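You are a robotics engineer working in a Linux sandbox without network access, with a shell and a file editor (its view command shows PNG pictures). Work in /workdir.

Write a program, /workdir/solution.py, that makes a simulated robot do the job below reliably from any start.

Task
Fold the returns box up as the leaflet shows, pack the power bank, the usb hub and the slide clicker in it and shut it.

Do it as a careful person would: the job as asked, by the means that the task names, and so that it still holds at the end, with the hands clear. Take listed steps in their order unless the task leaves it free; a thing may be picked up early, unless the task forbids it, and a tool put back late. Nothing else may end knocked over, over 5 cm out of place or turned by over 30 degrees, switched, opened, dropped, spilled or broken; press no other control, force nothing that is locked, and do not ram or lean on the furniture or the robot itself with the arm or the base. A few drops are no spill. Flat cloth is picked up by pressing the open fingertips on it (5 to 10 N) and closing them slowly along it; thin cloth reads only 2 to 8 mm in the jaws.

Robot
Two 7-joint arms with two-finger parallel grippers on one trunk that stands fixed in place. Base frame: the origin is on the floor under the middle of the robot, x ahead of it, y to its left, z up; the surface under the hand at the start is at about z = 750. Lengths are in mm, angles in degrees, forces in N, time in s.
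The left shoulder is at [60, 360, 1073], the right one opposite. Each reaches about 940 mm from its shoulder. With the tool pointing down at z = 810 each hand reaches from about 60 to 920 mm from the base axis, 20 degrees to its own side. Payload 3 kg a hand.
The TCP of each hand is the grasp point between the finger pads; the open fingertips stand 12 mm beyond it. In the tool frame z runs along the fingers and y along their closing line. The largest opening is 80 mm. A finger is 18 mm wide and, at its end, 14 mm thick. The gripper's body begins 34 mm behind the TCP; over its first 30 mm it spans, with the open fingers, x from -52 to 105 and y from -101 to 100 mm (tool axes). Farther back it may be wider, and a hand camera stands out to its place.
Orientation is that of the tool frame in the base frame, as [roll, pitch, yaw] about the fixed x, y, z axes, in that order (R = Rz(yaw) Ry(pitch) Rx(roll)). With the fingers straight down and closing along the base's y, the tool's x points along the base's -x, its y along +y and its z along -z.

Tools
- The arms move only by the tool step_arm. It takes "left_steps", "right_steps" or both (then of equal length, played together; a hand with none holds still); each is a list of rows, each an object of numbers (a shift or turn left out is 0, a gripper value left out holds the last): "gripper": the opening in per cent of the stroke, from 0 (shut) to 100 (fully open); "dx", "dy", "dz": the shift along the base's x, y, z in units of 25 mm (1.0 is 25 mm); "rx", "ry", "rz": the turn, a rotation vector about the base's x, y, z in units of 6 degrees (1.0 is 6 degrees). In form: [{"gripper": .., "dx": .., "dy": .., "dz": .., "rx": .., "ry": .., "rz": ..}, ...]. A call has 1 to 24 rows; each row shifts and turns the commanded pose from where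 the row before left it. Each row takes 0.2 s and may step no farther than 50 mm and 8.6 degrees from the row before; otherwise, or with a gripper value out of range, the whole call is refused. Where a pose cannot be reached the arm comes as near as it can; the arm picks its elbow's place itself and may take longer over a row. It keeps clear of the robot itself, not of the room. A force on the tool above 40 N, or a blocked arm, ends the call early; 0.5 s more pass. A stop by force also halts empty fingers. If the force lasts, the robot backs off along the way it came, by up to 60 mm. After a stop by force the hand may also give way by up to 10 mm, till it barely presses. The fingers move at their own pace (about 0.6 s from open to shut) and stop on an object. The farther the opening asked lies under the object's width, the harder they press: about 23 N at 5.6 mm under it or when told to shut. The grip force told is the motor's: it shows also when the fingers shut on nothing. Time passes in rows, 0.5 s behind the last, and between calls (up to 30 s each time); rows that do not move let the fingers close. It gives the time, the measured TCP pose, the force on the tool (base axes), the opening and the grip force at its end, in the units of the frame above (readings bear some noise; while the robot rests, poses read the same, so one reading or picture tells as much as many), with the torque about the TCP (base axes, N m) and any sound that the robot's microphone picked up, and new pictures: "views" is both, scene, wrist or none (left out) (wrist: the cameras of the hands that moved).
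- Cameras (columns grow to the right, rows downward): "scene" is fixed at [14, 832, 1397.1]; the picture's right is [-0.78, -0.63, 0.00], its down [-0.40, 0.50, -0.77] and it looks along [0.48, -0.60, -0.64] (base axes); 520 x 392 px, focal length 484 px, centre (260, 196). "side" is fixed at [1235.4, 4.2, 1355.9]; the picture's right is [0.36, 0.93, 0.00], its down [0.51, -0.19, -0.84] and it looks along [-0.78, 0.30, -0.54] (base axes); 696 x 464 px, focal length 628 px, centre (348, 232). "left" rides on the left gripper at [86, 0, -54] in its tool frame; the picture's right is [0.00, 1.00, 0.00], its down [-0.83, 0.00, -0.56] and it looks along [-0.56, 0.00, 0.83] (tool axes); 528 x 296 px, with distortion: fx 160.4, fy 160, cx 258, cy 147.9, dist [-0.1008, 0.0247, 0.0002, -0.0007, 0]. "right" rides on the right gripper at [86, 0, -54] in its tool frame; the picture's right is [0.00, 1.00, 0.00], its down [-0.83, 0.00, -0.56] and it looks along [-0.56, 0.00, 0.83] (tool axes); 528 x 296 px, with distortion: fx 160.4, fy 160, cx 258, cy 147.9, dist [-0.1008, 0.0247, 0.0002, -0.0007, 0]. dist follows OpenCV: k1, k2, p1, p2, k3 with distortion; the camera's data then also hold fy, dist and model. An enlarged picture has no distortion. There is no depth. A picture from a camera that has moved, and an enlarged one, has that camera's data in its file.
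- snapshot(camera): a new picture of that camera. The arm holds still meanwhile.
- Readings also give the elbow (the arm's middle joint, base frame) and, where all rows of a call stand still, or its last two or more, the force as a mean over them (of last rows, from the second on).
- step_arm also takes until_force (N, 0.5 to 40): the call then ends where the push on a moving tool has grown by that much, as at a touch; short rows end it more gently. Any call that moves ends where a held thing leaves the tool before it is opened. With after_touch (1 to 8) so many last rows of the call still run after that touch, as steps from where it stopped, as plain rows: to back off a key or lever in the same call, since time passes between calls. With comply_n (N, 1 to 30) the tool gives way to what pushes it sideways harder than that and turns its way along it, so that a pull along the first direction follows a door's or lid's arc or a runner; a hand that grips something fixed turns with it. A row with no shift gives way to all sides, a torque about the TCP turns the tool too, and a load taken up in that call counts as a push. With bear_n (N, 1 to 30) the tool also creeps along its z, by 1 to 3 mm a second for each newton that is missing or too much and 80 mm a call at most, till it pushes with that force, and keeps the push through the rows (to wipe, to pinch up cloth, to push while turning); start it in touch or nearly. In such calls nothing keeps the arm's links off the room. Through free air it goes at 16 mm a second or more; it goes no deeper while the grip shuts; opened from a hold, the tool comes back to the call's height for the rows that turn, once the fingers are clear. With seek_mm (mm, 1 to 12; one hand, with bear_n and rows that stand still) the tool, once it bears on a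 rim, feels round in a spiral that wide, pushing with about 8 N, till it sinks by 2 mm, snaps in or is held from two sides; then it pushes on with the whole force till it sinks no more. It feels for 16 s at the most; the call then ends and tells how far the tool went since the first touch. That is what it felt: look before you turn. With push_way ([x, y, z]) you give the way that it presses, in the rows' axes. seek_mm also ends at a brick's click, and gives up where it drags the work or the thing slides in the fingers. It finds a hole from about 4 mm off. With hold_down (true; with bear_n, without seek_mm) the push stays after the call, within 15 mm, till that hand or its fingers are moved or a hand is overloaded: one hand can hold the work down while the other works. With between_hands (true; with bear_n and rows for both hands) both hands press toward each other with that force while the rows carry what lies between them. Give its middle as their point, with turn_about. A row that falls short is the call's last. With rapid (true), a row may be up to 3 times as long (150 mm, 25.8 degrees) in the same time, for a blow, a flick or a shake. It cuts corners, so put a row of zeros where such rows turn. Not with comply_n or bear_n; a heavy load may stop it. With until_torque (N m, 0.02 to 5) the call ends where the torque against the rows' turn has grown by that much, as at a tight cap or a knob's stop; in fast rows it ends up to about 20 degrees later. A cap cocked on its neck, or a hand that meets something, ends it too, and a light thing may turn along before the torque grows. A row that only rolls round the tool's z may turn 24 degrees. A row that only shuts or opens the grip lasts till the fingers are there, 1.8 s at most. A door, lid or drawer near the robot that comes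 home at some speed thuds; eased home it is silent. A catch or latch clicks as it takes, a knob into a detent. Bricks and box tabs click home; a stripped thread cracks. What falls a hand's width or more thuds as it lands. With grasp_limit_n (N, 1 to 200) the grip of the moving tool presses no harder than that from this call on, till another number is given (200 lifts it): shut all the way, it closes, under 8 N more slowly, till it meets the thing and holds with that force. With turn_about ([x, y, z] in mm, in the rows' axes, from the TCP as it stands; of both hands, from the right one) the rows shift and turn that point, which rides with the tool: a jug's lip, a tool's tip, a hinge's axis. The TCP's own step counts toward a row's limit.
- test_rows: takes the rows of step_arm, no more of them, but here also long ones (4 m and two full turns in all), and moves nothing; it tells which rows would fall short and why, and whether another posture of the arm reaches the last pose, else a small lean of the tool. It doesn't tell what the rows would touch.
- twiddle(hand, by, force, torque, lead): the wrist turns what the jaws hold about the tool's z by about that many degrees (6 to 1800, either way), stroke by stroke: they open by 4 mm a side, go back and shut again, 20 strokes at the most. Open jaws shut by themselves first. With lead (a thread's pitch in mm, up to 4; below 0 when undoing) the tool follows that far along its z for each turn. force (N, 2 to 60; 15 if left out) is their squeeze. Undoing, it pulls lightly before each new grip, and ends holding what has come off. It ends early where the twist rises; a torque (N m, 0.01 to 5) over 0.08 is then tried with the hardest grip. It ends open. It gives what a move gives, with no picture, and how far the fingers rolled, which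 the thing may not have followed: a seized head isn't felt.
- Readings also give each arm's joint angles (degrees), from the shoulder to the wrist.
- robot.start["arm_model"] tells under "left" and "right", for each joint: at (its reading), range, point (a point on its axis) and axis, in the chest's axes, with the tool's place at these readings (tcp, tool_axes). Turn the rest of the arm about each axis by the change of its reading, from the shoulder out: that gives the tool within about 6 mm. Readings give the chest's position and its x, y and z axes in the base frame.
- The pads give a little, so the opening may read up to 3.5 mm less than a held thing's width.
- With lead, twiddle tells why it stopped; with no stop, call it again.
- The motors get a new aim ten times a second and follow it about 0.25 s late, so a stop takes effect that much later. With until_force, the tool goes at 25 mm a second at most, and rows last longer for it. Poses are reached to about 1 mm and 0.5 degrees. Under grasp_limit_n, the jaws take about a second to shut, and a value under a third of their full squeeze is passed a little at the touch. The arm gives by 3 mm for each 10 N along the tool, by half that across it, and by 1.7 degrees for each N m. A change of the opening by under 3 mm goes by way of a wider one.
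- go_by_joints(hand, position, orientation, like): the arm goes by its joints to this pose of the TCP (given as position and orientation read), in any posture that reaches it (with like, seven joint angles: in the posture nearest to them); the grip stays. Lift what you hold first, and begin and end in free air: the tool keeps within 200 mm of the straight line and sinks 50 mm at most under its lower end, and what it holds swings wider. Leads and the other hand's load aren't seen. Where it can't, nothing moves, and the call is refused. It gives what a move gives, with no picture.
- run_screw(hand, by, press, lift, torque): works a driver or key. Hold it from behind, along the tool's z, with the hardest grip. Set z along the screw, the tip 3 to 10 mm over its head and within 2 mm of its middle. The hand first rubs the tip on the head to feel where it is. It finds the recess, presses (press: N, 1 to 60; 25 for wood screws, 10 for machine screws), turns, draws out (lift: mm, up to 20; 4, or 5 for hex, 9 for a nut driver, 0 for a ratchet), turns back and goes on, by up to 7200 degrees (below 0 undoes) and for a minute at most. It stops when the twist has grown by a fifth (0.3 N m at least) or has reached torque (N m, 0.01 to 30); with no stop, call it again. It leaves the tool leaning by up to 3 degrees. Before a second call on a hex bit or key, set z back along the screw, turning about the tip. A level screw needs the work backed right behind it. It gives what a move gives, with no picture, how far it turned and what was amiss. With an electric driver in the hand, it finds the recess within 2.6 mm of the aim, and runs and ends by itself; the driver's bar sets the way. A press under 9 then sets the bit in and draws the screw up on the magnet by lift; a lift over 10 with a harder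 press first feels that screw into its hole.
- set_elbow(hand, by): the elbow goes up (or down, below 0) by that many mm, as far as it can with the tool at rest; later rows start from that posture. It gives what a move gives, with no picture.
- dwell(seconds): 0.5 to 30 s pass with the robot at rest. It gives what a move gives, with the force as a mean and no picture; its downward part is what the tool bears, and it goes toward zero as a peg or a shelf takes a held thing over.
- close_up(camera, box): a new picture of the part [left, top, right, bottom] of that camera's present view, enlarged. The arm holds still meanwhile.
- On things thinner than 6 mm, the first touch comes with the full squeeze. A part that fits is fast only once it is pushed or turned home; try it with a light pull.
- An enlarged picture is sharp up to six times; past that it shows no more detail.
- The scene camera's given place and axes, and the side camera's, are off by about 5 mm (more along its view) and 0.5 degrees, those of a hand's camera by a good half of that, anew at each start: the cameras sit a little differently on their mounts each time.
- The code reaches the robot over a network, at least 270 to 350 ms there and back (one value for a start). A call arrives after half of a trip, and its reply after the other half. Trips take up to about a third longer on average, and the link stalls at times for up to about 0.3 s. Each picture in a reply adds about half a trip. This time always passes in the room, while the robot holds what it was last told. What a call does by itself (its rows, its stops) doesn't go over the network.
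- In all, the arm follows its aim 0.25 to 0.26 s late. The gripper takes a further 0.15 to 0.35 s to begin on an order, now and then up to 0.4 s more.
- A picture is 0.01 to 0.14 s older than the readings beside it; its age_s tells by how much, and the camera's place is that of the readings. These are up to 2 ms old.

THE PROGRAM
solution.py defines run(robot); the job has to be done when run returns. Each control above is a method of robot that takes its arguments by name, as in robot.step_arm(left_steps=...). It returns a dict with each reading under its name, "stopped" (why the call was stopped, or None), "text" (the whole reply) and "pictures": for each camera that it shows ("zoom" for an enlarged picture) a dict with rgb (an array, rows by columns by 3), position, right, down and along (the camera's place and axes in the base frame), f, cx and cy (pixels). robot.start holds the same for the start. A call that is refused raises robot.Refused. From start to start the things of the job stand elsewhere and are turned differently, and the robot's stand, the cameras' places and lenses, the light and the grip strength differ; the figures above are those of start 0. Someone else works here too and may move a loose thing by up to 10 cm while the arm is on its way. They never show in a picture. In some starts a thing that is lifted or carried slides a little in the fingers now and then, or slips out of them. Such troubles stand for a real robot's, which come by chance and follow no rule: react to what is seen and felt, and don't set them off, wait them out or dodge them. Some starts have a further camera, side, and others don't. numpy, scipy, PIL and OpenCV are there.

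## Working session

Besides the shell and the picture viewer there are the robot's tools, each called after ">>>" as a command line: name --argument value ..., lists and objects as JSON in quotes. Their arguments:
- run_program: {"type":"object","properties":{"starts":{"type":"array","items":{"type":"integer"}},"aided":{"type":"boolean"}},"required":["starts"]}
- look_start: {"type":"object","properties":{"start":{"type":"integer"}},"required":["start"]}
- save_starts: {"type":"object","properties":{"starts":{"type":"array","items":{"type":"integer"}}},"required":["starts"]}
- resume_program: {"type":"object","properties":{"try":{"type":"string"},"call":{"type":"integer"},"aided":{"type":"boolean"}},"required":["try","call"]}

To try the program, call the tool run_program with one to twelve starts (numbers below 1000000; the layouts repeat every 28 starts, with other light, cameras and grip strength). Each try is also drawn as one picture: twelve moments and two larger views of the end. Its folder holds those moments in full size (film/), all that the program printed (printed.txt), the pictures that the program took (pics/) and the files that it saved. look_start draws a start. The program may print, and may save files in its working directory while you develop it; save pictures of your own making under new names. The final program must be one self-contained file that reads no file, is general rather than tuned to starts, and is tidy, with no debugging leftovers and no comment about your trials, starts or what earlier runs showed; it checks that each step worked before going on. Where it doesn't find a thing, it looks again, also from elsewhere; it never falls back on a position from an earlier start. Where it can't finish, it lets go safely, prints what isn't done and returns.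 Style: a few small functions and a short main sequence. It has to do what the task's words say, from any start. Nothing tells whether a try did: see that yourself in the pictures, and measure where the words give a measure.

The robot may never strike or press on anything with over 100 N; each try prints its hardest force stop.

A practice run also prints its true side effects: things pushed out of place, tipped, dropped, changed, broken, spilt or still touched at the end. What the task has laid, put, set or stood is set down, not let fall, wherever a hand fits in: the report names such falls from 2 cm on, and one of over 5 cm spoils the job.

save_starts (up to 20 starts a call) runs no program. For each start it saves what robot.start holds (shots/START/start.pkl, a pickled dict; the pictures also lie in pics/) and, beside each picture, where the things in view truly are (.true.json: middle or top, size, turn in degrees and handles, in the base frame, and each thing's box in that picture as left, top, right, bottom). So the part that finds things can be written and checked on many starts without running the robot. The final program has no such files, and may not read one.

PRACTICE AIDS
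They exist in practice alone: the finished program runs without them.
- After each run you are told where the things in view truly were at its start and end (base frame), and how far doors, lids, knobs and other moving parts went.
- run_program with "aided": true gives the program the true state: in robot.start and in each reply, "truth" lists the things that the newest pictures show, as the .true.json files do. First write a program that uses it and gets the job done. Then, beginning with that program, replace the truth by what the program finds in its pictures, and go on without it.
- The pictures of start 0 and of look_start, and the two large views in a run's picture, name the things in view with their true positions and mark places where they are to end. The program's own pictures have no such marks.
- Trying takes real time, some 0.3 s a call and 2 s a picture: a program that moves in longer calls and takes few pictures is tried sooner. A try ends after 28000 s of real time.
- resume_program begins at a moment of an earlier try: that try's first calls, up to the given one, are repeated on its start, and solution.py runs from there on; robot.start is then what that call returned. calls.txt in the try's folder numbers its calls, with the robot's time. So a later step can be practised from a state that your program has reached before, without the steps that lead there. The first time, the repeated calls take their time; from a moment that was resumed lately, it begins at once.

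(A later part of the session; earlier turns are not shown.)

>>> run_program --starts '[1036,1037,1038,1039,1040,1041,1042,1043,1044,1045,1046,1047]'

```text
start 1036: the program ran to its end; ended at 1458 s after 512 calls; force stops 0; side effects: none; picture: runs/088_start1036/film.png
truly, at the start (base frame, mm): returns box middle [491.0, 330.0, 751.0], turned -21.0 degrees; power bank middle [508.0, 2.0, 760.0], turned -39.0 degrees; returns box inside top [491.0, 331.0, 753.0], turned -21.0 degrees; usb hub middle [661.0, 117.0, 759.0], turned 81.0 degrees; slide clicker middle [629.0, 3.0, 760.0], turned -115.0 degrees; returns box left back ear middle [410.0, 471.0, 751.0], turned to 0.0 degrees (shut 90.0, open 0.0); returns box back wall middle [528.0, 425.0, 751.0], turned to -0.0 degrees (shut 90.0, open 0.0); returns box left lid wing middle [456.0, 561.0, 751.0], turned to 0.0 degrees (shut 90.0, open 0.0); returns box left side middle [372.0, 376.0, 751.0], turned to 0.0 degrees (shut 90.0, open 0.0); returns box lid middle [563.0, 515.0, 751.0], turned to 0.0 degrees (shut 90.0, open 0.0); returns box right back ear middle [646.0, 378.0, 751.0], turned to 0.0 degrees (shut 90.0, open 0.0); returns box lid flap middle [597.0, 601.0, 751.0], turned to 0.0 degrees (shut 90.0, open 0.0); returns box left front ear middle [335.0, 281.0, 751.0], turned to -0.0 degrees (shut 90.0, open 0.0); returns box right lid wing middle [673.0, 475.0, 751.0], turned to 0.0 degrees (shut 90.0, open 0.0); returns box front wall middle [453.0, 234.0, 751.0], turned to -0.0 degrees (shut 90.0, open 0.0); returns box right side middle [609.0, 283.0, 751.0], turned to 0.0 degrees (shut 90.0, open 0.0)
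truly, at the end (base frame, mm): returns box middle [436.0, 7.0, 751.0], turned -88.0 degrees; power bank middle [437.0, 66.0, 763.0], turned -87.0 degrees; returns box inside top [437.0, 7.0, 753.0], turned -88.0 degrees; usb hub middle [438.0, 8.0, 762.0], turned 2.0 degrees; slide clicker middle [437.0, -46.0, 763.0], turned -88.0 degrees; returns box right lid wing middle [441.0, -91.0, 783.0], turned to 87.9 degrees (shut 90.0, open 0.0); returns box right side middle [439.0, -95.0, 777.0], turned to 89.6 degrees (shut 90.0, open 0.0); returns box right front ear middle [365.0, -68.0, 777.0], turned to 89.6 degrees (shut 90.0, open 0.0); returns box right back ear middle [511.0, -64.0, 777.0], turned to 90.0 degrees (shut 90.0, open 0.0); returns box lid middle [440.0, 7.0, 802.0], turned to 89.8 degrees (shut 90.0, open 0.0); returns box wall top middle [362.0, 4.0, 803.0], turned to 85.1 degrees (shut 90.0, open 0.0); returns box lid flap middle [374.0, 5.0, 781.0], turned to 103.3 degrees (shut 90.0, open 0.0)
truly, parts that move: returns box left back ear turns from 90 (shut) to 0 (open) degrees: 0 at the start, -49.4 to 151 on the way, 90 at the end; returns box back wall turns from 90 (shut) to 0 (open) degrees: -0 at the start, -2.3 to 44.1 on the way, 38.1 at the end; returns box left lid wing turns from 90 (shut) to 0 (open) degrees: 0 at the start, 0 to 106.3 on the way, 88.1 at the end; returns box left side turns from 90 (shut) to 0 (open) degrees: 0 at the start, 0 to 152 on the way, 90.7 at the end; returns box lid turns from 90 (shut) to 0 (open) degrees: 0 at the start, -0.1 to 89.8 on the way, 89.8 at the end; returns box right back ear turns from 90 (shut) to 0 (open) degrees: 0 at the start, -42.3 to 150.8 on the way, 90 at the end; returns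 box lid flap turns from 90 (shut) to 0 (open) degrees: 0 at the start, 0 to 172 on the way, 103.3 at the end; returns box left front ear turns from 90 (shut) to 0 (open) degrees: -0 at the start, -49.4 to 150.9 on the way, 89.6 at the end
carry: stopped in row 7 (right hand): the held thing left the tool; the commanded pose is now the measured one
carry: stopped in row 8 (right hand): the held thing left the tool; the commanded pose is now the measured one
The box is folded up, packed and shut.

start 1037: the program ran to its end; ended at 1334 s after 481 calls; force stops 1, the hardest at 40 N; side effects: none; picture: runs/088_start1037/film.png
truly, at the start (base frame, mm): returns box middle [649.0, 244.0, 751.0], turned -2.0 degrees; power bank middle [448.0, -82.0, 760.0], turned 101.0 degrees; returns box inside top [649.0, 245.0, 753.0], turned -2.0 degrees; usb hub middle [582.0, -121.0, 759.0], turned -77.0 degrees; slide clicker middle [714.0, -30.0, 760.0], turned 15.0 degrees; returns box left side middle [522.0, 249.0, 751.0], turned to 0.0 degrees (shut 90.0, open 0.0); returns box left back ear middle [527.0, 351.0, 751.0], turned to 0.0 degrees (shut 90.0, open 0.0); returns box left front ear middle [518.0, 147.0, 751.0], turned to -0.0 degrees (shut 90.0, open 0.0); returns box back wall middle [654.0, 346.0, 751.0], turned to -0.0 degrees (shut 90.0, open 0.0); returns box left lid wing middle [542.0, 451.0, 751.0], turned to 0.0 degrees (shut 90.0, open 0.0); returns box front wall middle [645.0, 141.0, 751.0], turned to -0.0 degrees (shut 90.0, open 0.0); returns box lid middle [658.0, 443.0, 751.0], turned to 0.0 degrees (shut 90.0, open 0.0); returns box wall top middle [644.0, 113.0, 751.0], turned to -0.0 degrees (shut 90.0,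 open 0.0); returns box inner wall middle [643.0, 84.0, 751.0], turned to -0.0 degrees (shut 90.0, open 0.0); returns box right side middle [776.0, 238.0, 751.0], turned to 0.0 degrees (shut 90.0, open 0.0); returns box right back ear middle [780.0, 340.0, 751.0], turned to 0.0 degrees (shut 90.0, open 0.0)
truly, at the end (base frame, mm): returns box middle [489.0, 0.0, 751.0], turned -89.0 degrees; power bank middle [489.0, 65.0, 763.0], turned 91.0 degrees; returns box inside top [490.0, 0.0, 753.0], turned -89.0 degrees; usb hub middle [493.0, 5.0, 762.0], turned -179.0 degrees; slide clicker middle [494.0, -51.0, 763.0], turned -89.0 degrees; returns box right lid wing middle [492.0, -97.0, 782.0], turned to 87.9 degrees (shut 90.0, open 0.0); returns box right side middle [491.0, -101.0, 777.0], turned to 89.3 degrees (shut 90.0, open 0.0); returns box right front ear middle [417.0, -74.0, 777.0], turned to 89.6 degrees (shut 90.0, open 0.0); returns box right back ear middle [563.0, -71.0, 777.0], turned to 90.0 degrees (shut 90.0, open 0.0); returns box wall top middle [415.0, -1.0, 803.0], turned to 85.2 degrees (shut 90.0, open 0.0); returns box lid middle [493.0, 1.0, 801.0], turned to 90.4 degrees (shut 90.0, open 0.0); returns box lid flap middle [427.0, -1.0, 780.0], turned to 103.3 degrees (shut 90.0, open 0.0); returns box inner wall middle [419.0, -1.0, 778.0], turned to 94.0 degrees (shut 90.0, open 0.0); returns box front wall middle [412.0, -1.0, 777.0], turned to 89.5 degrees (shut 90.0, open 0.0)
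truly, parts that move: returns box left side turns from 90 (shut) to 0 (open) degrees: 0 at the start, 0 to 152.1 on the way, 89.8 at the end; returns box left back ear turns from 90 (shut) to 0 (open) degrees: 0 at the start, -49.8 to 151 on the way, 90 at the end; returns box left front ear turns from 90 (shut) to 0 (open) degrees: -0 at the start, -49.8 to 150.7 on the way, 89.6 at the end; returns box back wall turns from 90 (shut) to 0 (open) degrees: -0 at the start, -1 to 44.1 on the way, 38.6 at the end; returns box left lid wing turns from 90 (shut) to 0 (open) degrees: 0 at the start, 0 to 103.6 on the way, 87.9 at the end; returns box front wall turns from 90 (shut) to 0 (open) degrees: -0 at the start, -2.7 to 90.5 on the way, 89.5 at the end; returns box lid turns from 90 (shut) to 0 (open) degrees: 0 at the start, -0.2 to 90.4 on the way, 90.4 at the end; returns box wall top turns from 90 (shut) to 0 (open) degrees: -0 at the start, -6.9 to 98 on the way, 85.2 at the end
slide_blank: stopped in row 19 (left hand): the force on the tool passed its limit at 40 N (the readings are from after the stop); the commanded pose is now the measured one
The box is folded up, packed and shut.

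start 1038: the program ran to its end; ended at 1374 s after 485 calls; force stops 0; side effects: none; picture: runs/088_start1038/film.png
truly, at the start (base frame, mm): returns box middle [494.0, 263.0, 751.0], turned 41.0 degrees; power bank middle [470.0, 12.0, 760.0], turned -127.0 degrees; returns box inside top [492.0, 264.0, 753.0], turned 41.0 degrees; usb hub middle [455.0, -183.0, 759.0], turned 176.0 degrees; slide clicker middle [661.0, -34.0, 760.0], turned 14.0 degrees; returns box left front ear middle [464.0, 102.0, 751.0], turned to -0.0 degrees (shut 90.0, open 0.0); returns box back wall middle [427.0, 341.0, 751.0], turned to -0.0 degrees (shut 90.0, open 0.0); returns box right back ear middle [524.0, 423.0, 751.0], turned to 0.0 degrees (shut 90.0, open 0.0); returns box right side middle [590.0, 346.0, 751.0], turned to 0.0 degrees (shut 90.0, open 0.0); returns box lid middle [364.0, 414.0, 751.0], turned to -0.0 degrees (shut 90.0, open 0.0); returns box left back ear middle [331.0, 257.0, 751.0], turned to 0.0 degrees (shut 90.0, open 0.0); returns box left side middle [397.0, 180.0, 751.0], turned to 0.0 degrees (shut 90.0, open 0.0); returns box inner wall middle [597.0, 142.0, 751.0], turned to -0.0 degrees (shut 90.0, open 0.0); returns box front wall middle [560.0, 185.0, 751.0], turned to -0.0 degrees (shut 90.0, open 0.0); returns box wall top middle [579.0, 163.0, 751.0], turned to -0.0 degrees (shut 90.0, open 0.0); returns box right lid wing middle [450.0, 492.0, 751.0], turned to 0.0 degrees (shut 90.0, open 0.0)
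truly, at the end (base frame, mm): returns box middle [438.0, 0.0, 751.0], turned -90.0 degrees; power bank middle [441.0, 65.0, 763.0], turned 90.0 degrees; returns box inside top [440.0, 0.0, 753.0], turned -90.0 degrees; usb hub middle [440.0, 7.0, 762.0], turned 180.0 degrees; slide clicker middle [439.0, -52.0, 763.0], turned -91.0 degrees; returns box right lid wing middle [440.0, -97.0, 783.0], turned to 87.9 degrees (shut 90.0, open 0.0); returns box right side middle [438.0, -101.0, 777.0], turned to 89.4 degrees (shut 90.0, open 0.0); returns box right back ear middle [511.0, -73.0, 777.0], turned to 90.0 degrees (shut 90.0, open 0.0); returns box right front ear middle [365.0, -72.0, 777.0], turned to 89.6 degrees (shut 90.0, open 0.0); returns box lid middle [442.0, 0.0, 802.0], turned to 89.9 degrees (shut 90.0, open 0.0); returns box wall top middle [364.0, 0.0, 803.0], turned to 84.1 degrees (shut 90.0, open 0.0); returns box lid flap middle [376.0, 0.0, 781.0], turned to 103.3 degrees (shut 90.0, open 0.0); returns box inner wall middle [368.0, 0.0, 778.0], turned to 95.0 degrees (shut 90.0, open 0.0); returns box back wall middle [514.0, 0.0, 777.0], turned to 90.5 degrees (shut 90.0, open 0.0); returns box front wall middle [361.0, 0.0, 777.0], turned to 89.5 degrees (shut 90.0, open 0.0)
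truly, parts that move: returns box left front ear turns from 90 (shut) to 0 (open) degrees: -0 at the start, -43.8 to 150.9 on the way, 89.6 at the end; returns box back wall turns from 90 (shut) to 0 (open) degrees: -0 at the start, -1.2 to 90.5 on the way, 90.5 at the end; returns box right back ear turns from 90 (shut) to 0 (open) degrees: 0 at the start, -43.6 to 150.7 on the way, 90 at the end; returns box right side turns from 90 (shut) to 0 (open) degrees: 0 at the start, 0 to 150.4 on the way, 89.4 at the end; returns box lid turns from 90 (shut) to 0 (open) degrees: -0 at the start, -0.1 to 89.9 on the way, 89.9 at the end; returns box left back ear turns from 90 (shut) to 0 (open) degrees: 0 at the start, -43.7 to 151.3 on the way, 90 at the end; returns box left side turns from 90 (shut) to 0 (open) degrees: 0 at the start, 0 to 150.4 on the way, 89.7 at the end; returns box inner wall turns from 90 (shut) to 0 (open) degrees: -0 at the start, -9.9 to 110.9 on the way, 95 at the end
The box is folded up, packed and shut.

start 1039: the program ran to its end; ended at 1396 s after 510 calls; force stops 1, the hardest at 40 N; side effects: none; picture: runs/088_start1039/film.png
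truly, at the start (base frame, mm): returns box middle [518.0, 137.0, 751.0], turned -8.0 degrees; power bank middle [324.0, -186.0, 760.0], turned -174.0 degrees; returns box inside top [518.0, 139.0, 753.0], turned -8.0 degrees; usb hub middle [484.0, -183.0, 759.0], turned 43.0 degrees; slide clicker middle [394.0, -232.0, 760.0], turned -12.0 degrees; returns box back wall middle [533.0, 239.0, 751.0], turned to -0.0 degrees (shut 90.0, open 0.0); returns box right side middle [644.0, 119.0, 751.0], turned to 0.0 degrees (shut 90.0, open 0.0); returns box right back ear middle [658.0, 220.0, 751.0], turned to 0.0 degrees (shut 90.0, open 0.0); returns box front wall middle [503.0, 36.0, 751.0], turned to -0.0 degrees (shut 90.0, open 0.0); returns box lid middle [547.0, 335.0, 751.0], turned to 0.0 degrees (shut 90.0, open 0.0); returns box left side middle [392.0, 156.0, 751.0], turned to 0.0 degrees (shut 90.0, open 0.0); returns box left back ear middle [407.0, 257.0, 751.0], turned to 0.0 degrees (shut 90.0, open 0.0); returns box right front ear middle [629.0, 17.0, 751.0], turned to -0.0 degrees (shut 90.0, open 0.0); returns box right lid wing middle [663.0, 321.0, 751.0], turned to 0.0 degrees (shut 90.0, open 0.0); returns box wall top middle [499.0, 8.0, 751.0], turned to -0.0 degrees (shut 90.0, open 0.0); returns box inner wall middle [495.0, -20.0, 751.0], turned to -0.0 degrees (shut 90.0, open 0.0)
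truly, at the end (base frame, mm): returns box middle [422.0, 0.0, 751.0], turned -89.0 degrees; power bank middle [426.0, 64.0, 763.0], turned 91.0 degrees; returns box inside top [423.0, 0.0, 753.0], turned -89.0 degrees; usb hub middle [422.0, 6.0, 762.0], turned 0.0 degrees; slide clicker middle [424.0, -51.0, 763.0], turned -89.0 degrees; returns box right lid wing middle [424.0, -98.0, 783.0], turned to 87.9 degrees (shut 90.0, open 0.0); returns box right side middle [423.0, -102.0, 777.0], turned to 89.8 degrees (shut 90.0, open 0.0); returns box right back ear middle [496.0, -72.0, 777.0], turned to 90.0 degrees (shut 90.0, open 0.0); returns box right front ear middle [349.0, -73.0, 777.0], turned to 89.6 degrees (shut 90.0, open 0.0); returns box lid middle [426.0, 0.0, 803.0], turned to 89.3 degrees (shut 90.0, open 0.0); returns box wall top middle [348.0, -1.0, 803.0], turned to 84.2 degrees (shut 90.0, open 0.0); returns box lid flap middle [360.0, -1.0, 782.0], turned to 103.3 degrees (shut 90.0, open 0.0); returns box back wall middle [498.0, 1.0, 777.0], turned to 90.5 degrees (shut 90.0, open 0.0)
truly, parts that move: returns box back wall turns from 90 (shut) to 0 (open) degrees: -0 at the start, -1.2 to 90.5 on the way, 90.5 at the end; returns box right side turns from 90 (shut) to 0 (open) degrees: 0 at the start, 0 to 151.8 on the way, 89.8 at the end; returns box right back ear turns from 90 (shut) to 0 (open) degrees: 0 at the start, -48.7 to 150.9 on the way, 90 at the end; returns box front wall turns from 90 (shut) to 0 (open) degrees: -0 at the start, -0.2 to 90.5 on the way, 89.5 at the end; returns box lid turns from 90 (shut) to 0 (open) degrees: 0 at the start, -0.1 to 89.3 on the way, 89.3 at the end; returns box left side turns from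 90 (shut) to 0 (open) degrees: 0 at the start, 0 to 151.7 on the way, 89.5 at the end; returns box left back ear turns from 90 (shut) to 0 (open) degrees: 0 at the start, -48.4 to 151.1 on the way, 90 at the end; returns box right front ear turns from 90 (shut) to 0 (open) degrees: -0 at the start, -48.7 to 150.8 on the way, 89.6 at the end
slide_blank: stopped in row 16 (left hand): the force on the tool passed its limit at 40 N (the readings are from after the stop); the commanded pose is now the measured one
carry: stopped in row 7 (right hand): the held thing left the tool; the commanded pose is now the measured one
The box is folded up, packed and shut.

start 1040: the program ran to its end; ended at 1311 s after 475 calls; force stops 0; side effects: none; picture: runs/088_start1040/film.png
truly, at the start (base frame, mm): returns box middle [618.0, 61.0, 751.0], turned 24.0 degrees; power bank middle [510.0, -282.0, 760.0], turned -46.0 degrees; returns box inside top [617.0, 63.0, 753.0], turned 24.0 degrees; usb hub middle [641.0, -220.0, 759.0], turned -70.0 degrees; slide clicker middle [742.0, -223.0, 760.0], turned -49.0 degrees; returns box back wall middle [577.0, 155.0, 751.0], turned to -0.0 degrees (shut 90.0, open 0.0); returns box right back ear middle [694.0, 205.0, 751.0], turned to 0.0 degrees (shut 90.0, open 0.0); returns box right side middle [735.0, 112.0, 751.0], turned to 0.0 degrees (shut 90.0, open 0.0); returns box lid middle [538.0, 244.0, 751.0], turned to -0.0 degrees (shut 90.0, open 0.0); returns box front wall middle [659.0, -33.0, 751.0], turned to -0.0 degrees (shut 90.0, open 0.0); returns box right lid wing middle [643.0, 293.0, 751.0], turned to 0.0 degrees (shut 90.0, open 0.0); returns box left back ear middle [461.0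, 103.0, 751.0], turned to 0.0 degrees (shut 90.0, open 0.0); returns box left side middle [502.0, 10.0, 751.0], turned to 0.0 degrees (shut 90.0, open 0.0); returns box right front ear middle [776.0, 18.0, 751.0], turned to -0.0 degrees (shut 90.0, open 0.0); returns box wall top middle [671.0, -59.0, 751.0], turned to -0.0 degrees (shut 90.0, open 0.0); returns box left lid wing middle [430.0, 200.0, 751.0], turned to 0.0 degrees (shut 90.0, open 0.0)
truly, at the end (base frame, mm): returns box middle [541.0, 0.0, 751.0], turned -91.0 degrees; power bank middle [547.0, 63.0, 763.0], turned -91.0 degrees; returns box inside top [543.0, 0.0, 753.0], turned -91.0 degrees; usb hub middle [544.0, 5.0, 762.0], turned 179.0 degrees; slide clicker middle [543.0, -53.0, 763.0], turned -91.0 degrees; returns box right lid wing middle [542.0, -98.0, 782.0], turned to 87.9 degrees (shut 90.0, open 0.0); returns box right side middle [540.0, -102.0, 777.0], turned to 89.3 degrees (shut 90.0, open 0.0); returns box right front ear middle [467.0, -72.0, 777.0], turned to 89.6 degrees (shut 90.0, open 0.0); returns box wall top middle [468.0, 1.0, 803.0], turned to 85.6 degrees (shut 90.0, open 0.0); returns box lid middle [546.0, 0.0, 802.0], turned to 90.2 degrees (shut 90.0, open 0.0); returns box right back ear middle [614.0, -74.0, 777.0], turned to 90.0 degrees (shut 90.0, open 0.0); returns box lid flap middle [480.0, 1.0, 780.0], turned to 103.3 degrees (shut 90.0, open 0.0); returns box inner wall middle [472.0, 1.0, 778.0], turned to 93.6 degrees (shut 90.0, open 0.0); returns box front wall middle [465.0, 1.0, 777.0], turned to 89.5 degrees (shut 90.0, open 0.0)
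truly, parts that move: returns box back wall turns from 90 (shut) to 0 (open) degrees: -0 at the start, -0.6 to 43.9 on the way, 38.9 at the end; returns box right back ear turns from 90 (shut) to 0 (open) degrees: 0 at the start, -37.9 to 152.2 on the way, 90 at the end; returns box right side turns from 90 (shut) to 0 (open) degrees: 0 at the start, 0 to 149 on the way, 89.3 at the end; returns box lid turns from 90 (shut) to 0 (open) degrees: -0 at the start, -0.1 to 90.2 on the way, 90.2 at the end; returns box front wall turns from 90 (shut) to 0 (open) degrees: -0 at the start, -0.4 to 90.5 on the way, 89.5 at the end; returns box right lid wing turns from 90 (shut) to 0 (open) degrees: 0 at the start, -0.1 to 101.8 on the way, 87.9 at the end; returns box left back ear turns from 90 (shut) to 0 (open) degrees: 0 at the start, -50.1 to 151.1 on the way, 90 at the end; returns box left side turns from 90 (shut) to 0 (open) degrees: 0 at the start, -0.3 to 152.2 on the way, 90 at the end
The box is folded up, packed and shut.

start 1041: the program ran to its end; ended at 1366 s after 485 calls; force stops 0; side effects: none; picture: runs/088_start1041/film.png
truly, at the start (base frame, mm): returns box middle [496.0, 156.0, 751.0], turned -24.0 degrees; power bank middle [696.0, -86.0, 760.0], turned 152.0 degrees; returns box inside top [497.0, 157.0, 753.0], turned -24.0 degrees; usb hub middle [595.0, -101.0, 759.0], turned 83.0 degrees; slide clicker middle [754.0, -217.0, 760.0], turned -44.0 degrees; returns box right back ear middle [653.0, 198.0, 751.0], turned to 0.0 degrees (shut 90.0, open 0.0); returns box back wall middle [537.0, 249.0, 751.0], turned to -0.0 degrees (shut 90.0, open 0.0); returns box right lid wing middle [684.0, 294.0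, 751.0], turned to 0.0 degrees (shut 90.0, open 0.0); returns box right side middle [612.0, 104.0, 751.0], turned to 0.0 degrees (shut 90.0, open 0.0); leaflet middle [849.0, 226.0, 883.0], turned -106.0 degrees; returns box lid middle [576.0, 338.0, 751.0], turned to 0.0 degrees (shut 90.0, open 0.0); returns box right front ear middle [571.0, 11.0, 751.0], turned to -0.0 degrees (shut 90.0, open 0.0); returns box lid flap middle [614.0, 423.0, 751.0], turned to 0.0 degrees (shut 90.0, open 0.0); returns box left back ear middle [421.0, 300.0, 751.0], turned to 0.0 degrees (shut 90.0, open 0.0); returns box front wall middle [455.0, 62.0, 751.0], turned to -0.0 degrees (shut 90.0, open 0.0); returns box left lid wing middle [471.0, 388.0, 751.0], turned to 0.0 degrees (shut 90.0, open 0.0)
truly, at the end (base frame, mm): returns box middle [439.0, 1.0, 751.0], turned -90.0 degrees; power bank middle [444.0, 63.0, 763.0], turned 90.0 degrees; returns box inside top [441.0, 1.0, 753.0], turned -90.0 degrees; usb hub middle [443.0, 5.0, 762.0], turned 0.0 degrees; slide clicker middle [442.0, -51.0, 763.0], turned -90.0 degrees; returns box right lid wing middle [441.0, -97.0, 782.0], turned to 87.9 degrees (shut 90.0, open 0.0); returns box right side middle [440.0, -101.0, 777.0], turned to 89.8 degrees (shut 90.0, open 0.0); returns box right back ear middle [513.0, -72.0, 777.0], turned to 90.0 degrees (shut 90.0, open 0.0); returns box right front ear middle [366.0, -72.0, 777.0], turned to 89.6 degrees (shut 90.0, open 0.0); returns box lid middle [444.0, 1.0, 801.0], turned to 90.4 degrees (shut 90.0, open 0.0); returns box wall top middle [366.0, 0.0, 803.0], turned to 84.6 degrees (shut 90.0, open 0.0); returns box lid flap middle [378.0, 0.0, 780.0], turned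 to 103.3 degrees (shut 90.0, open 0.0); returns box inner wall middle [370.0, 0.0, 778.0], turned to 94.6 degrees (shut 90.0, open 0.0); returns box front wall middle [362.0, 0.0, 777.0], turned to 89.5 degrees (shut 90.0, open 0.0); returns box back wall middle [516.0, 1.0, 777.0], turned to 90.5 degrees (shut 90.0, open 0.0)
truly, parts that move: returns box right back ear turns from 90 (shut) to 0 (open) degrees: 0 at the start, -43.6 to 150.1 on the way, 90 at the end; returns box back wall turns from 90 (shut) to 0 (open) degrees: -0 at the start, -1.1 to 90.5 on the way, 90.5 at the end; returns box right lid wing turns from 90 (shut) to 0 (open) degrees: 0 at the start, -0.1 to 102.2 on the way, 87.9 at the end; returns box right side turns from 90 (shut) to 0 (open) degrees: 0 at the start, 0 to 150.4 on the way, 89.8 at the end; returns box lid turns from 90 (shut) to 0 (open) degrees: 0 at the start, -0.1 to 90.4 on the way, 90.4 at the end; returns box right front ear turns from 90 (shut) to 0 (open) degrees: -0 at the start, -43.7 to 151.2 on the way, 89.6 at the end; returns box lid flap turns from 90 (shut) to 0 (open) degrees: 0 at the start, 0 to 172 on the way, 103.3 at the end; returns box left back ear turns from 90 (shut) to 0 (open) degrees: 0 at the start, -46.1 to 151 on the way, 90 at the end
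The box is folded up, packed and shut.

start 1042: the program ran to its end; ended at 1384 s after 491 calls; force stops 0; side effects: none; picture: runs/088_start1042/film.png
truly, at the start (base frame, mm): returns box middle [576.0, 181.0, 751.0], turned -21.0 degrees; power bank middle [845.0, -191.0, 760.0], turned -126.0 degrees; returns box inside top [576.0, 182.0, 753.0], turned -21.0 degrees; usb hub middle [501.0, -98.0, 759.0], turned -65.0 degrees; slide clicker middle [694.0, -152.0, 760.0], turned -65.0 degrees; returns box left side middle [457.0, 227.0, 751.0], turned to 0.0 degrees (shut 90.0, open 0.0); returns box left back ear middle [494.0, 322.0, 751.0], turned to 0.0 degrees (shut 90.0, open 0.0); returns box back wall middle [613.0, 276.0, 751.0], turned to -0.0 degrees (shut 90.0, open 0.0); returns box left front ear middle [420.0, 131.0, 751.0], turned to -0.0 degrees (shut 90.0, open 0.0); returns box front wall middle [539.0, 86.0, 751.0], turned to -0.0 degrees (shut 90.0, open 0.0); returns box left lid wing middle [540.0, 412.0, 751.0], turned to 0.0 degrees (shut 90.0, open 0.0); returns box lid middle [648.0, 367.0, 751.0], turned to 0.0 degrees (shut 90.0, open 0.0); returns box wall top middle [528.0, 59.0, 751.0], turned to -0.0 degrees (shut 90.0, open 0.0); returns box right side middle [694.0, 135.0, 751.0], turned to 0.0 degrees (shut 90.0, open 0.0); returns box inner wall middle [518.0, 32.0, 751.0], turned to -0.0 degrees (shut 90.0, open 0.0); returns box right back ear middle [731.0, 230.0, 751.0], turned to 0.0 degrees (shut 90.0, open 0.0)
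truly, at the end (base frame, mm): returns box middle [532.0, -2.0, 751.0], turned -91.0 degrees; power bank middle [538.0, 62.0, 763.0], turned 88.0 degrees; returns box inside top [534.0, -2.0, 753.0], turned -91.0 degrees; usb hub middle [535.0, 5.0, 762.0], turned 178.0 degrees; slide clicker middle [532.0, -53.0, 763.0], turned -92.0 degrees; returns box right lid wing middle [532.0, -100.0, 782.0], turned to 87.9 degrees (shut 90.0, open 0.0); returns box right side middle [530.0, -104.0, 777.0], turned to 89.8 degrees (shut 90.0, open 0.0); returns box right front ear middle [457.0, -73.0, 777.0], turned to 89.6 degrees (shut 90.0, open 0.0); returns box wall top middle [459.0, 0.0, 803.0], turned to 84.9 degrees (shut 90.0, open 0.0); returns box lid middle [537.0, -2.0, 801.0], turned to 90.5 degrees (shut 90.0, open 0.0); returns box right back ear middle [604.0, -77.0, 777.0], turned to 90.0 degrees (shut 90.0, open 0.0); returns box lid flap middle [471.0, -1.0, 780.0], turned to 103.3 degrees (shut 90.0, open 0.0); returns box inner wall middle [463.0, 0.0, 778.0], turned to 94.3 degrees (shut 90.0, open 0.0); returns box front wall middle [455.0, 0.0, 777.0], turned to 89.5 degrees (shut 90.0, open 0.0)
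truly, parts that move: returns box left side turns from 90 (shut) to 0 (open) degrees: 0 at the start, 0 to 148.4 on the way, 89.9 at the end; returns box left back ear turns from 90 (shut) to 0 (open) degrees: 0 at the start, -35.1 to 151.1 on the way, 90 at the end; returns box back wall turns from 90 (shut) to 0 (open) degrees: -0 at the start, -1.8 to 43.9 on the way, 38.7 at the end; returns box left front ear turns from 90 (shut) to 0 (open) degrees: -0 at the start, -35.2 to 151.3 on the way, 89.6 at the end; returns box front wall turns from 90 (shut) to 0 (open) degrees: -0 at the start, -1.5 to 90.5 on the way, 89.5 at the end; returns box left lid wing turns from 90 (shut) to 0 (open) degrees: 0 at the start, 0 to 100 on the way, 88 at the end; returns box lid turns from 90 (shut) to 0 (open) degrees: 0 at the start, -0.1 to 90.5 on the way, 90.5 at the end; returns box wall top turns from 90 (shut) to 0 (open) degrees: -0 at the start, -0.2 to 98 on the way, 84.9 at the end
carry: stopped in row 9 (right hand): the held thing left the tool; the commanded pose is now the measured one
The box is folded up, packed and shut.

start 1043: the program ran to its end; ended at 1430 s after 522 calls; force stops 0; side effects: none; picture: runs/088_start1043/film.png
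truly, at the start (base frame, mm): returns box middle [705.0, 333.0, 751.0], turned -4.0 degrees; power bank middle [700.0, 49.0, 760.0], turned 137.0 degrees; returns box inside top [705.0, 335.0, 753.0], turned -4.0 degrees; usb hub middle [683.0, -108.0, 759.0], turned 33.0 degrees; slide clicker middle [798.0, -98.0, 760.0], turned 151.0 degrees; returns box left side middle [578.0, 343.0, 751.0], turned to 0.0 degrees (shut 90.0, open 0.0); returns box left back ear middle [586.0, 444.0, 751.0], turned to 0.0 degrees (shut 90.0, open 0.0); returns box left front ear middle [570.0, 241.0, 751.0], turned to -0.0 degrees (shut 90.0, open 0.0); returns box left lid wing middle [604.0, 544.0, 751.0], turned to 0.0 degrees (shut 90.0, open 0.0); returns box back wall middle [713.0, 435.0, 751.0], turned to -0.0 degrees (shut 90.0, open 0.0); returns box front wall middle [697.0, 231.0, 751.0], turned to -0.0 degrees (shut 90.0, open 0.0); returns box wall top middle [695.0, 202.0, 751.0], turned to -0.0 degrees (shut 90.0, open 0.0); returns box lid middle [720.0, 532.0, 751.0], turned to 0.0 degrees (shut 90.0, open 0.0); returns box inner wall middle [692.0, 174.0, 751.0], turned to -0.0 degrees (shut 90.0, open 0.0); returns box lid flap middle [727.0, 624.0, 751.0], turned to 0.0 degrees (shut 90.0, open 0.0); returns box right side middle [831.0, 323.0, 751.0], turned to 0.0 degrees (shut 90.0, open 0.0)
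truly, at the end (base frame, mm): returns box middle [593.0, 3.0, 751.0], turned -89.0 degrees; power bank middle [596.0, 65.0, 763.0], turned 90.0 degrees; returns box inside top [595.0, 3.0, 753.0], turned -89.0 degrees; usb hub middle [596.0, 7.0, 762.0], turned 0.0 degrees; slide clicker middle [599.0, -51.0, 763.0], turned 91.0 degrees; returns box right front ear middle [522.0, -71.0, 777.0], turned to 89.6 degrees (shut 90.0, open 0.0); returns box right lid wing middle [599.0, -94.0, 780.0], turned to 87.9 degrees (shut 90.0, open 0.0); returns box right side middle [596.0, -98.0, 777.0], turned to 89.7 degrees (shut 90.0, open 0.0); returns box wall top middle [520.0, 2.0, 803.0], turned to 83.7 degrees (shut 90.0, open 0.0); returns box lid middle [599.0, 3.0, 800.0], turned to 93.8 degrees (shut 90.0, open 0.0); returns box inner wall middle [523.0, 2.0, 778.0], turned to 95.4 degrees (shut 90.0, open 0.0)
truly, parts that move: returns box left side turns from 90 (shut) to 0 (open) degrees: 0 at the start, 0 to 151.8 on the way, 90 at the end; returns box left back ear turns from 90 (shut) to 0 (open) degrees: 0 at the start, -49 to 151.6 on the way, 89.4 at the end; returns box left front ear turns from 90 (shut) to 0 (open) degrees: -0 at the start, -49 to 151.2 on the way, 89.6 at the end; returns box left lid wing turns from 90 (shut) to 0 (open) degrees: 0 at the start, -0.3 to 106 on the way, 88 at the end; returns box back wall turns from 90 (shut) to 0 (open) degrees: -0 at the start, -0.9 to 39.8 on the way, 35.5 at the end; returns box front wall turns from 90 (shut) to 0 (open) degrees: -0 at the start, -0.3 to 90.5 on the way, 89.5 at the end; returns box wall top turns from 90 (shut) to 0 (open) degrees: -0 at the start, -0.2 to 97.8 on the way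, 83.7 at the end; returns box lid turns from 90 (shut) to 0 (open) degrees: 0 at the start, -0.1 to 93.8 on the way, 93.8 at the end
carry: stopped in row 7 (right hand): the held thing left the tool; the commanded pose is now the measured one
The box is folded up, packed and shut.

start 1044: the program ran to its end; ended at 1404 s after 495 calls; force stops 0; side effects: none; picture: runs/088_start1044/film.png
truly, at the start (base frame, mm): returns box middle [704.0, 194.0, 751.0], turned -1.0 degrees; power bank middle [481.0, -118.0, 760.0], turned 20.0 degrees; returns box inside top [704.0, 196.0, 753.0], turned -1.0 degrees; usb hub middle [605.0, -81.0, 759.0], turned -60.0 degrees; slide clicker middle [799.0, -72.0, 760.0], turned 72.0 degrees; returns box left back ear middle [579.0, 298.0, 751.0], turned to 0.0 degrees (shut 90.0, open 0.0); returns box left lid wing middle [591.0, 398.0, 751.0], turned to 0.0 degrees (shut 90.0, open 0.0); returns box left side middle [577.0, 196.0, 751.0], turned to 0.0 degrees (shut 90.0, open 0.0); returns box back wall middle [706.0, 296.0, 751.0], turned to -0.0 degrees (shut 90.0, open 0.0); returns box lid middle [707.0, 393.0, 751.0], turned to 0.0 degrees (shut 90.0, open 0.0); returns box lid flap middle [709.0, 486.0, 751.0], turned to 0.0 degrees (shut 90.0, open 0.0); returns box left front ear middle [576.0, 93.0, 751.0], turned to -0.0 degrees (shut 90.0, open 0.0); returns box front wall middle [703.0, 92.0, 751.0], turned to -0.0 degrees (shut 90.0, open 0.0); returns box right lid wing middle [824.0, 395.0, 751.0], turned to 0.0 degrees (shut 90.0, open 0.0); returns box right back ear middle [833.0, 294.0, 751.0], turned to 0.0 degrees (shut 90.0, open 0.0); returns box wall top middle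 [702.0, 63.0, 751.0], turned to -0.0 degrees (shut 90.0, open 0.0)
truly, at the end (base frame, mm): returns box middle [531.0, 0.0, 751.0], turned -90.0 degrees; power bank middle [534.0, 67.0, 763.0], turned -90.0 degrees; returns box inside top [533.0, 0.0, 753.0], turned -90.0 degrees; usb hub middle [533.0, 7.0, 762.0], turned -180.0 degrees; slide clicker middle [533.0, -51.0, 763.0], turned 90.0 degrees; returns box right lid wing middle [533.0, -97.0, 782.0], turned to 87.9 degrees (shut 90.0, open 0.0); returns box right side middle [532.0, -101.0, 777.0], turned to 89.6 degrees (shut 90.0, open 0.0); returns box right front ear middle [458.0, -73.0, 777.0], turned to 89.6 degrees (shut 90.0, open 0.0); returns box wall top middle [458.0, 0.0, 803.0], turned to 85.6 degrees (shut 90.0, open 0.0); returns box lid middle [536.0, 0.0, 802.0], turned to 90.3 degrees (shut 90.0, open 0.0); returns box right back ear middle [605.0, -72.0, 777.0], turned to 90.0 degrees (shut 90.0, open 0.0); returns box lid flap middle [470.0, 0.0, 780.0], turned to 103.3 degrees (shut 90.0, open 0.0); returns box inner wall middle [462.0, 0.0, 778.0], turned to 93.6 degrees (shut 90.0, open 0.0); returns box front wall middle [455.0, 0.0, 777.0], turned to 89.5 degrees (shut 90.0, open 0.0)
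truly, parts that move: returns box left back ear turns from 90 (shut) to 0 (open) degrees: 0 at the start, -28 to 151.5 on the way, 90 at the end; returns box left lid wing turns from 90 (shut) to 0 (open) degrees: 0 at the start, 0 to 97.5 on the way, 87.9 at the end; returns box left side turns from 90 (shut) to 0 (open) degrees: 0 at the start, 0 to 146.8 on the way, 89.5 at the end; returns box back wall turns from 90 (shut) to 0 (open) degrees: -0 at the start, -1 to 44.1 on the way, 38.8 at the end; returns box lid turns from 90 (shut) to 0 (open) degrees: 0 at the start, -0.1 to 90.3 on the way, 90.3 at the end; returns box lid flap turns from 90 (shut) to 0 (open) degrees: 0 at the start, 0 to 172 on the way, 103.3 at the end; returns box left front ear turns from 90 (shut) to 0 (open) degrees: -0 at the start, -28.1 to 151.7 on the way, 89.6 at the end; returns box front wall turns from 90 (shut) to 0 (open) degrees: -0 at the start, -1 to 90.5 on the way, 89.5 at the end
The box is folded up, packed and shut.

start 1045: the program ran to its end; ended at 1344 s after 483 calls; force stops 1, the hardest at 40 N; side effects: none; picture: runs/088_start1045/film.png
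truly, at the start (base frame, mm): returns box middle [448.0, 176.0, 751.0], turned 24.0 degrees; power bank middle [367.0, -132.0, 760.0], turned 86.0 degrees; returns box inside top [447.0, 177.0, 753.0], turned 24.0 degrees; usb hub middle [468.0, -219.0, 759.0], turned -77.0 degrees; slide clicker middle [584.0, -98.0, 760.0], turned -168.0 degrees; returns box right side middle [564.0, 229.0, 751.0], turned to 0.0 degrees (shut 90.0, open 0.0); returns box right back ear middle [521.0, 321.0, 751.0], turned to 0.0 degrees (shut 90.0, open 0.0); returns box right front ear middle [606.0, 135.0, 751.0], turned to -0.0 degrees (shut 90.0, open 0.0); returns box right lid wing middle [470.0, 408.0, 751.0], turned to 0.0 degrees (shut 90.0, open 0.0); returns box back wall middle [405.0, 269.0, 751.0], turned to -0.0 degrees (shut 90.0, open 0.0); leaflet middle [912.0, 185.0, 883.0], turned -90.0 degrees; returns box inner wall middle [514.0, 31.0, 751.0], turned to -0.0 degrees (shut 90.0, open 0.0); returns box front wall middle [490.0, 83.0, 751.0], turned to -0.0 degrees (shut 90.0, open 0.0); returns box lid middle [365.0, 357.0, 751.0], turned to -0.0 degrees (shut 90.0, open 0.0); returns box wall top middle [502.0, 56.0, 751.0], turned to -0.0 degrees (shut 90.0, open 0.0)
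truly, at the end (base frame, mm): returns box middle [423.0, 2.0, 751.0], turned -90.0 degrees; power bank middle [427.0, 64.0, 763.0], turned 90.0 degrees; returns box inside top [425.0, 2.0, 753.0], turned -90.0 degrees; usb hub middle [427.0, 5.0, 762.0], turned -180.0 degrees; slide clicker middle [427.0, -53.0, 763.0], turned 90.0 degrees; returns box right lid wing middle [426.0, -96.0, 782.0], turned to 87.9 degrees (shut 90.0, open 0.0); returns box right side middle [424.0, -100.0, 777.0], turned to 89.6 degrees (shut 90.0, open 0.0); returns box right back ear middle [497.0, -71.0, 777.0], turned to 90.0 degrees (shut 90.0, open 0.0); returns box right front ear middle [350.0, -71.0, 777.0], turned to 89.6 degrees (shut 90.0, open 0.0); returns box lid middle [428.0, 2.0, 802.0], turned to 90.1 degrees (shut 90.0, open 0.0); returns box wall top middle [350.0, 1.0, 803.0], turned to 84.2 degrees (shut 90.0, open 0.0); returns box lid flap middle [362.0, 1.0, 781.0], turned to 103.3 degrees (shut 90.0, open 0.0); returns box back wall middle [500.0, 2.0, 777.0], turned to 90.5 degrees (shut 90.0, open 0.0); returns box inner wall middle [354.0, 1.0, 778.0], turned to 95.0 degrees (shut 90.0, open 0.0); returns box front wall middle [346.0, 1.0, 777.0], turned to 89.5 degrees (shut 90.0, open 0.0)
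truly, parts that move: returns box right side turns from 90 (shut) to 0 (open) degrees: 0 at the start, 0 to 149.7 on the way, 89.6 at the end; returns box right back ear turns from 90 (shut) to 0 (open) degrees: 0 at the start, -40.7 to 151.7 on the way, 90 at the end; returns box right front ear turns from 90 (shut) to 0 (open) degrees: -0 at the start, -40.8 to 151.4 on the way, 89.6 at the end; returns box right lid wing turns from 90 (shut) to 0 (open) degrees: 0 at the start, -0.1 to 97.7 on the way, 87.9 at the end; returns box back wall turns from 90 (shut) to 0 (open) degrees: -0 at the start, -1.2 to 90.5 on the way, 90.5 at the end; returns box inner wall turns from 90 (shut) to 0 (open) degrees: -0 at the start, -0 to 111.2 on the way, 95 at the end; returns box front wall turns from 90 (shut) to 0 (open) degrees: -0 at the start, -0.3 to 90.5 on the way, 89.5 at the end; returns box lid turns from 90 (shut) to 0 (open) degrees: -0 at the start, -0.1 to 90.1 on the way, 90.1 at the end
slide_blank: stopped in row 20 (left hand): the force on the tool passed its limit at 40 N (the readings are from after the stop); the commanded pose is now the measured one
The box is folded up, packed and shut.

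start 1046: the program ran to its end; ended at 1330 s after 483 calls; force stops 0; side effects: none; picture: runs/088_start1046/film.png
truly, at the start (base frame, mm): returns box middle [512.0, 229.0, 751.0], turned -41.0 degrees; power bank middle [400.0, -45.0, 760.0], turned 42.0 degrees; returns box inside top [513.0, 230.0, 753.0], turned -41.0 degrees; usb hub middle [518.0, -87.0, 759.0], turned -111.0 degrees; slide clicker middle [661.0, -34.0, 760.0], turned 91.0 degrees; returns box back wall middle [579.0, 306.0, 751.0], turned to -0.0 degrees (shut 90.0, open 0.0); returns box left back ear middle [483.0, 389.0, 751.0], turned to 0.0 degrees (shut 90.0, open 0.0); returns box left side middle [416.0, 312.0, 751.0], turned to 0.0 degrees (shut 90.0, open 0.0); returns box lid middle [642.0, 380.0, 751.0], turned to 0.0 degrees (shut 90.0, open 0.0); returns box right back ear middle [675.0, 223.0, 751.0], turned to 0.0 degrees (shut 90.0, open 0.0); returns box right side middle [608.0, 146.0, 751.0], turned to 0.0 degrees (shut 90.0, open 0.0); returns box right front ear middle [541.0, 68.0, 751.0], turned to -0.0 degrees (shut 90.0, open 0.0); returns box front wall middle [445.0, 151.0, 751.0], turned to -0.0 degrees (shut 90.0, open 0.0); returns box left lid wing middle [556.0, 458.0, 751.0], turned to 0.0 degrees (shut 90.0, open 0.0); returns box right lid wing middle [733.0, 306.0, 751.0], turned to 0.0 degrees (shut 90.0, open 0.0); returns box wall top middle [426.0, 130.0, 751.0], turned to -0.0 degrees (shut 90.0, open 0.0)
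truly, at the end (base frame, mm): returns box middle [438.0, 1.0, 751.0], turned -90.0 degrees; power bank middle [441.0, 63.0, 763.0], turned -90.0 degrees; returns box inside top [439.0, 1.0, 753.0], turned -90.0 degrees; usb hub middle [436.0, 4.0, 762.0], turned -180.0 degrees; slide clicker middle [438.0, -52.0, 763.0], turned 90.0 degrees; returns box right lid wing middle [440.0, -97.0, 782.0], turned to 87.9 degrees (shut 90.0, open 0.0); returns box right side middle [438.0, -101.0, 777.0], turned to 89.8 degrees (shut 90.0, open 0.0); returns box right back ear middle [511.0, -72.0, 777.0], turned to 90.0 degrees (shut 90.0, open 0.0); returns box right front ear middle [365.0, -72.0, 777.0], turned to 89.6 degrees (shut 90.0, open 0.0); returns box lid middle [442.0, 1.0, 802.0], turned to 90.3 degrees (shut 90.0, open 0.0); returns box wall top middle [364.0, 0.0, 803.0], turned to 83.9 degrees (shut 90.0, open 0.0); returns box lid flap middle [376.0, 0.0, 780.0], turned to 103.3 degrees (shut 90.0, open 0.0); returns box inner wall middle [368.0, 0.0, 778.0], turned to 95.2 degrees (shut 90.0, open 0.0); returns box back wall middle [514.0, 1.0, 777.0], turned to 90.5 degrees (shut 90.0, open 0.0)
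truly, parts that move: returns box back wall turns from 90 (shut) to 0 (open) degrees: -0 at the start, -0.5 to 90.5 on the way, 90.5 at the end; returns box left back ear turns from 90 (shut) to 0 (open) degrees: 0 at the start, -43.4 to 151.5 on the way, 90 at the end; returns box left side turns from 90 (shut) to 0 (open) degrees: 0 at the start, 0 to 150.3 on the way, 90 at the end; returns box lid turns from 90 (shut) to 0 (open) degrees: 0 at the start, -0.1 to 90.3 on the way, 90.3 at the end; returns box right back ear turns from 90 (shut) to 0 (open) degrees: 0 at the start, -44.5 to 151.5 on the way, 90 at the end; returns box right side turns from 90 (shut) to 0 (open) degrees: 0 at the start, 0 to 150.7 on the way, 89.8 at the end; returns box right front ear turns from 90 (shut) to 0 (open) degrees: -0 at the start, -44.6 to 150.8 on the way, 89.6 at the end; returns box front wall turns from 90 (shut) to 0 (open) degrees: -0 at the start, -1.5 to 90.5 on the way, 89.5 at the end
The box is folded up, packed and shut.

start 1047: the program ran to its end; ended at 1364 s after 474 calls; force stops 0; side effects: none; picture: runs/088_start1047/film.png
truly, at the start (base frame, mm): returns box middle [575.0, 242.0, 751.0], turned 15.0 degrees; power bank middle [444.0, -135.0, 760.0], turned 85.0 degrees; returns box inside top [575.0, 244.0, 753.0], turned 15.0 degrees; usb hub middle [739.0, -1.0, 759.0], turned -53.0 degrees; slide clicker middle [638.0, -137.0, 760.0], turned 76.0 degrees; returns box left side middle [453.0, 209.0, 751.0], turned to 0.0 degrees (shut 90.0, open 0.0); returns box back wall middle [548.0, 341.0, 751.0], turned to -0.0 degrees (shut 90.0, open 0.0); returns box left back ear middle [426.0, 307.0, 751.0],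 turned to 0.0 degrees (shut 90.0, open 0.0); returns box front wall middle [602.0, 144.0, 751.0], turned to -0.0 degrees (shut 90.0, open 0.0); returns box left front ear middle [480.0, 110.0, 751.0], turned to -0.0 degrees (shut 90.0, open 0.0); returns box wall top middle [610.0, 116.0, 751.0], turned to -0.0 degrees (shut 90.0, open 0.0); returns box lid middle [522.0, 434.0, 751.0], turned to 0.0 degrees (shut 90.0, open 0.0); returns box right side middle [698.0, 276.0, 751.0], turned to 0.0 degrees (shut 90.0, open 0.0); returns box left lid wing middle [409.0, 407.0, 751.0], turned to 0.0 degrees (shut 90.0, open 0.0); returns box inner wall middle [617.0, 88.0, 751.0], turned to -0.0 degrees (shut 90.0, open 0.0); returns box right back ear middle [671.0, 374.0, 751.0], turned to 0.0 degrees (shut 90.0, open 0.0)
truly, at the end (base frame, mm): returns box middle [491.0, 2.0, 751.0], turned -90.0 degrees; power bank middle [492.0, 71.0, 763.0], turned 90.0 degrees; returns box inside top [493.0, 2.0, 753.0], turned -90.0 degrees; usb hub middle [495.0, 10.0, 762.0], turned 179.0 degrees; slide clicker middle [495.0, -49.0, 763.0], turned 90.0 degrees; returns box right lid wing middle [493.0, -96.0, 784.0], turned to 87.9 degrees (shut 90.0, open 0.0); returns box right side middle [491.0, -100.0, 777.0], turned to 89.4 degrees (shut 90.0, open 0.0); returns box right front ear middle [418.0, -71.0, 777.0], turned to 89.6 degrees (shut 90.0, open 0.0); returns box right back ear middle [565.0, -71.0, 777.0], turned to 90.0 degrees (shut 90.0, open 0.0); returns box wall top middle [418.0, 2.0, 803.0], turned to 86.2 degrees (shut 90.0, open 0.0); returns box lid middle [496.0, 2.0, 803.0], turned to 89.1 degrees (shut 90.0, open 0.0); returns box lid flap middle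 [429.0, 2.0, 783.0], turned to 103.3 degrees (shut 90.0, open 0.0); returns box inner wall middle [422.0, 2.0, 778.0], turned to 93.0 degrees (shut 90.0, open 0.0); returns box front wall middle [415.0, 2.0, 777.0], turned to 89.4 degrees (shut 90.0, open 0.0)
truly, parts that move: returns box left side turns from 90 (shut) to 0 (open) degrees: 0 at the start, 0 to 149 on the way, 89.9 at the end; returns box back wall turns from 90 (shut) to 0 (open) degrees: -0 at the start, -0.6 to 43.8 on the way, 38.6 at the end; returns box left back ear turns from 90 (shut) to 0 (open) degrees: 0 at the start, -38 to 151.5 on the way, 90 at the end; returns box front wall turns from 90 (shut) to 0 (open) degrees: -0 at the start, -1 to 90.5 on the way, 89.4 at the end; returns box left front ear turns from 90 (shut) to 0 (open) degrees: -0 at the start, -38 to 150.5 on the way, 89.6 at the end; returns box wall top turns from 90 (shut) to 0 (open) degrees: -0 at the start, -0.3 to 98 on the way, 86.2 at the end; returns box lid turns from 90 (shut) to 0 (open) degrees: 0 at the start, -0.1 to 89.1 on the way, 89.1 at the end; returns box right side turns from 90 (shut) to 0 (open) degrees: 0 at the start, 0 to 152.1 on the way, 89.4 at the end
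The box is folded up, packed and shut.
```

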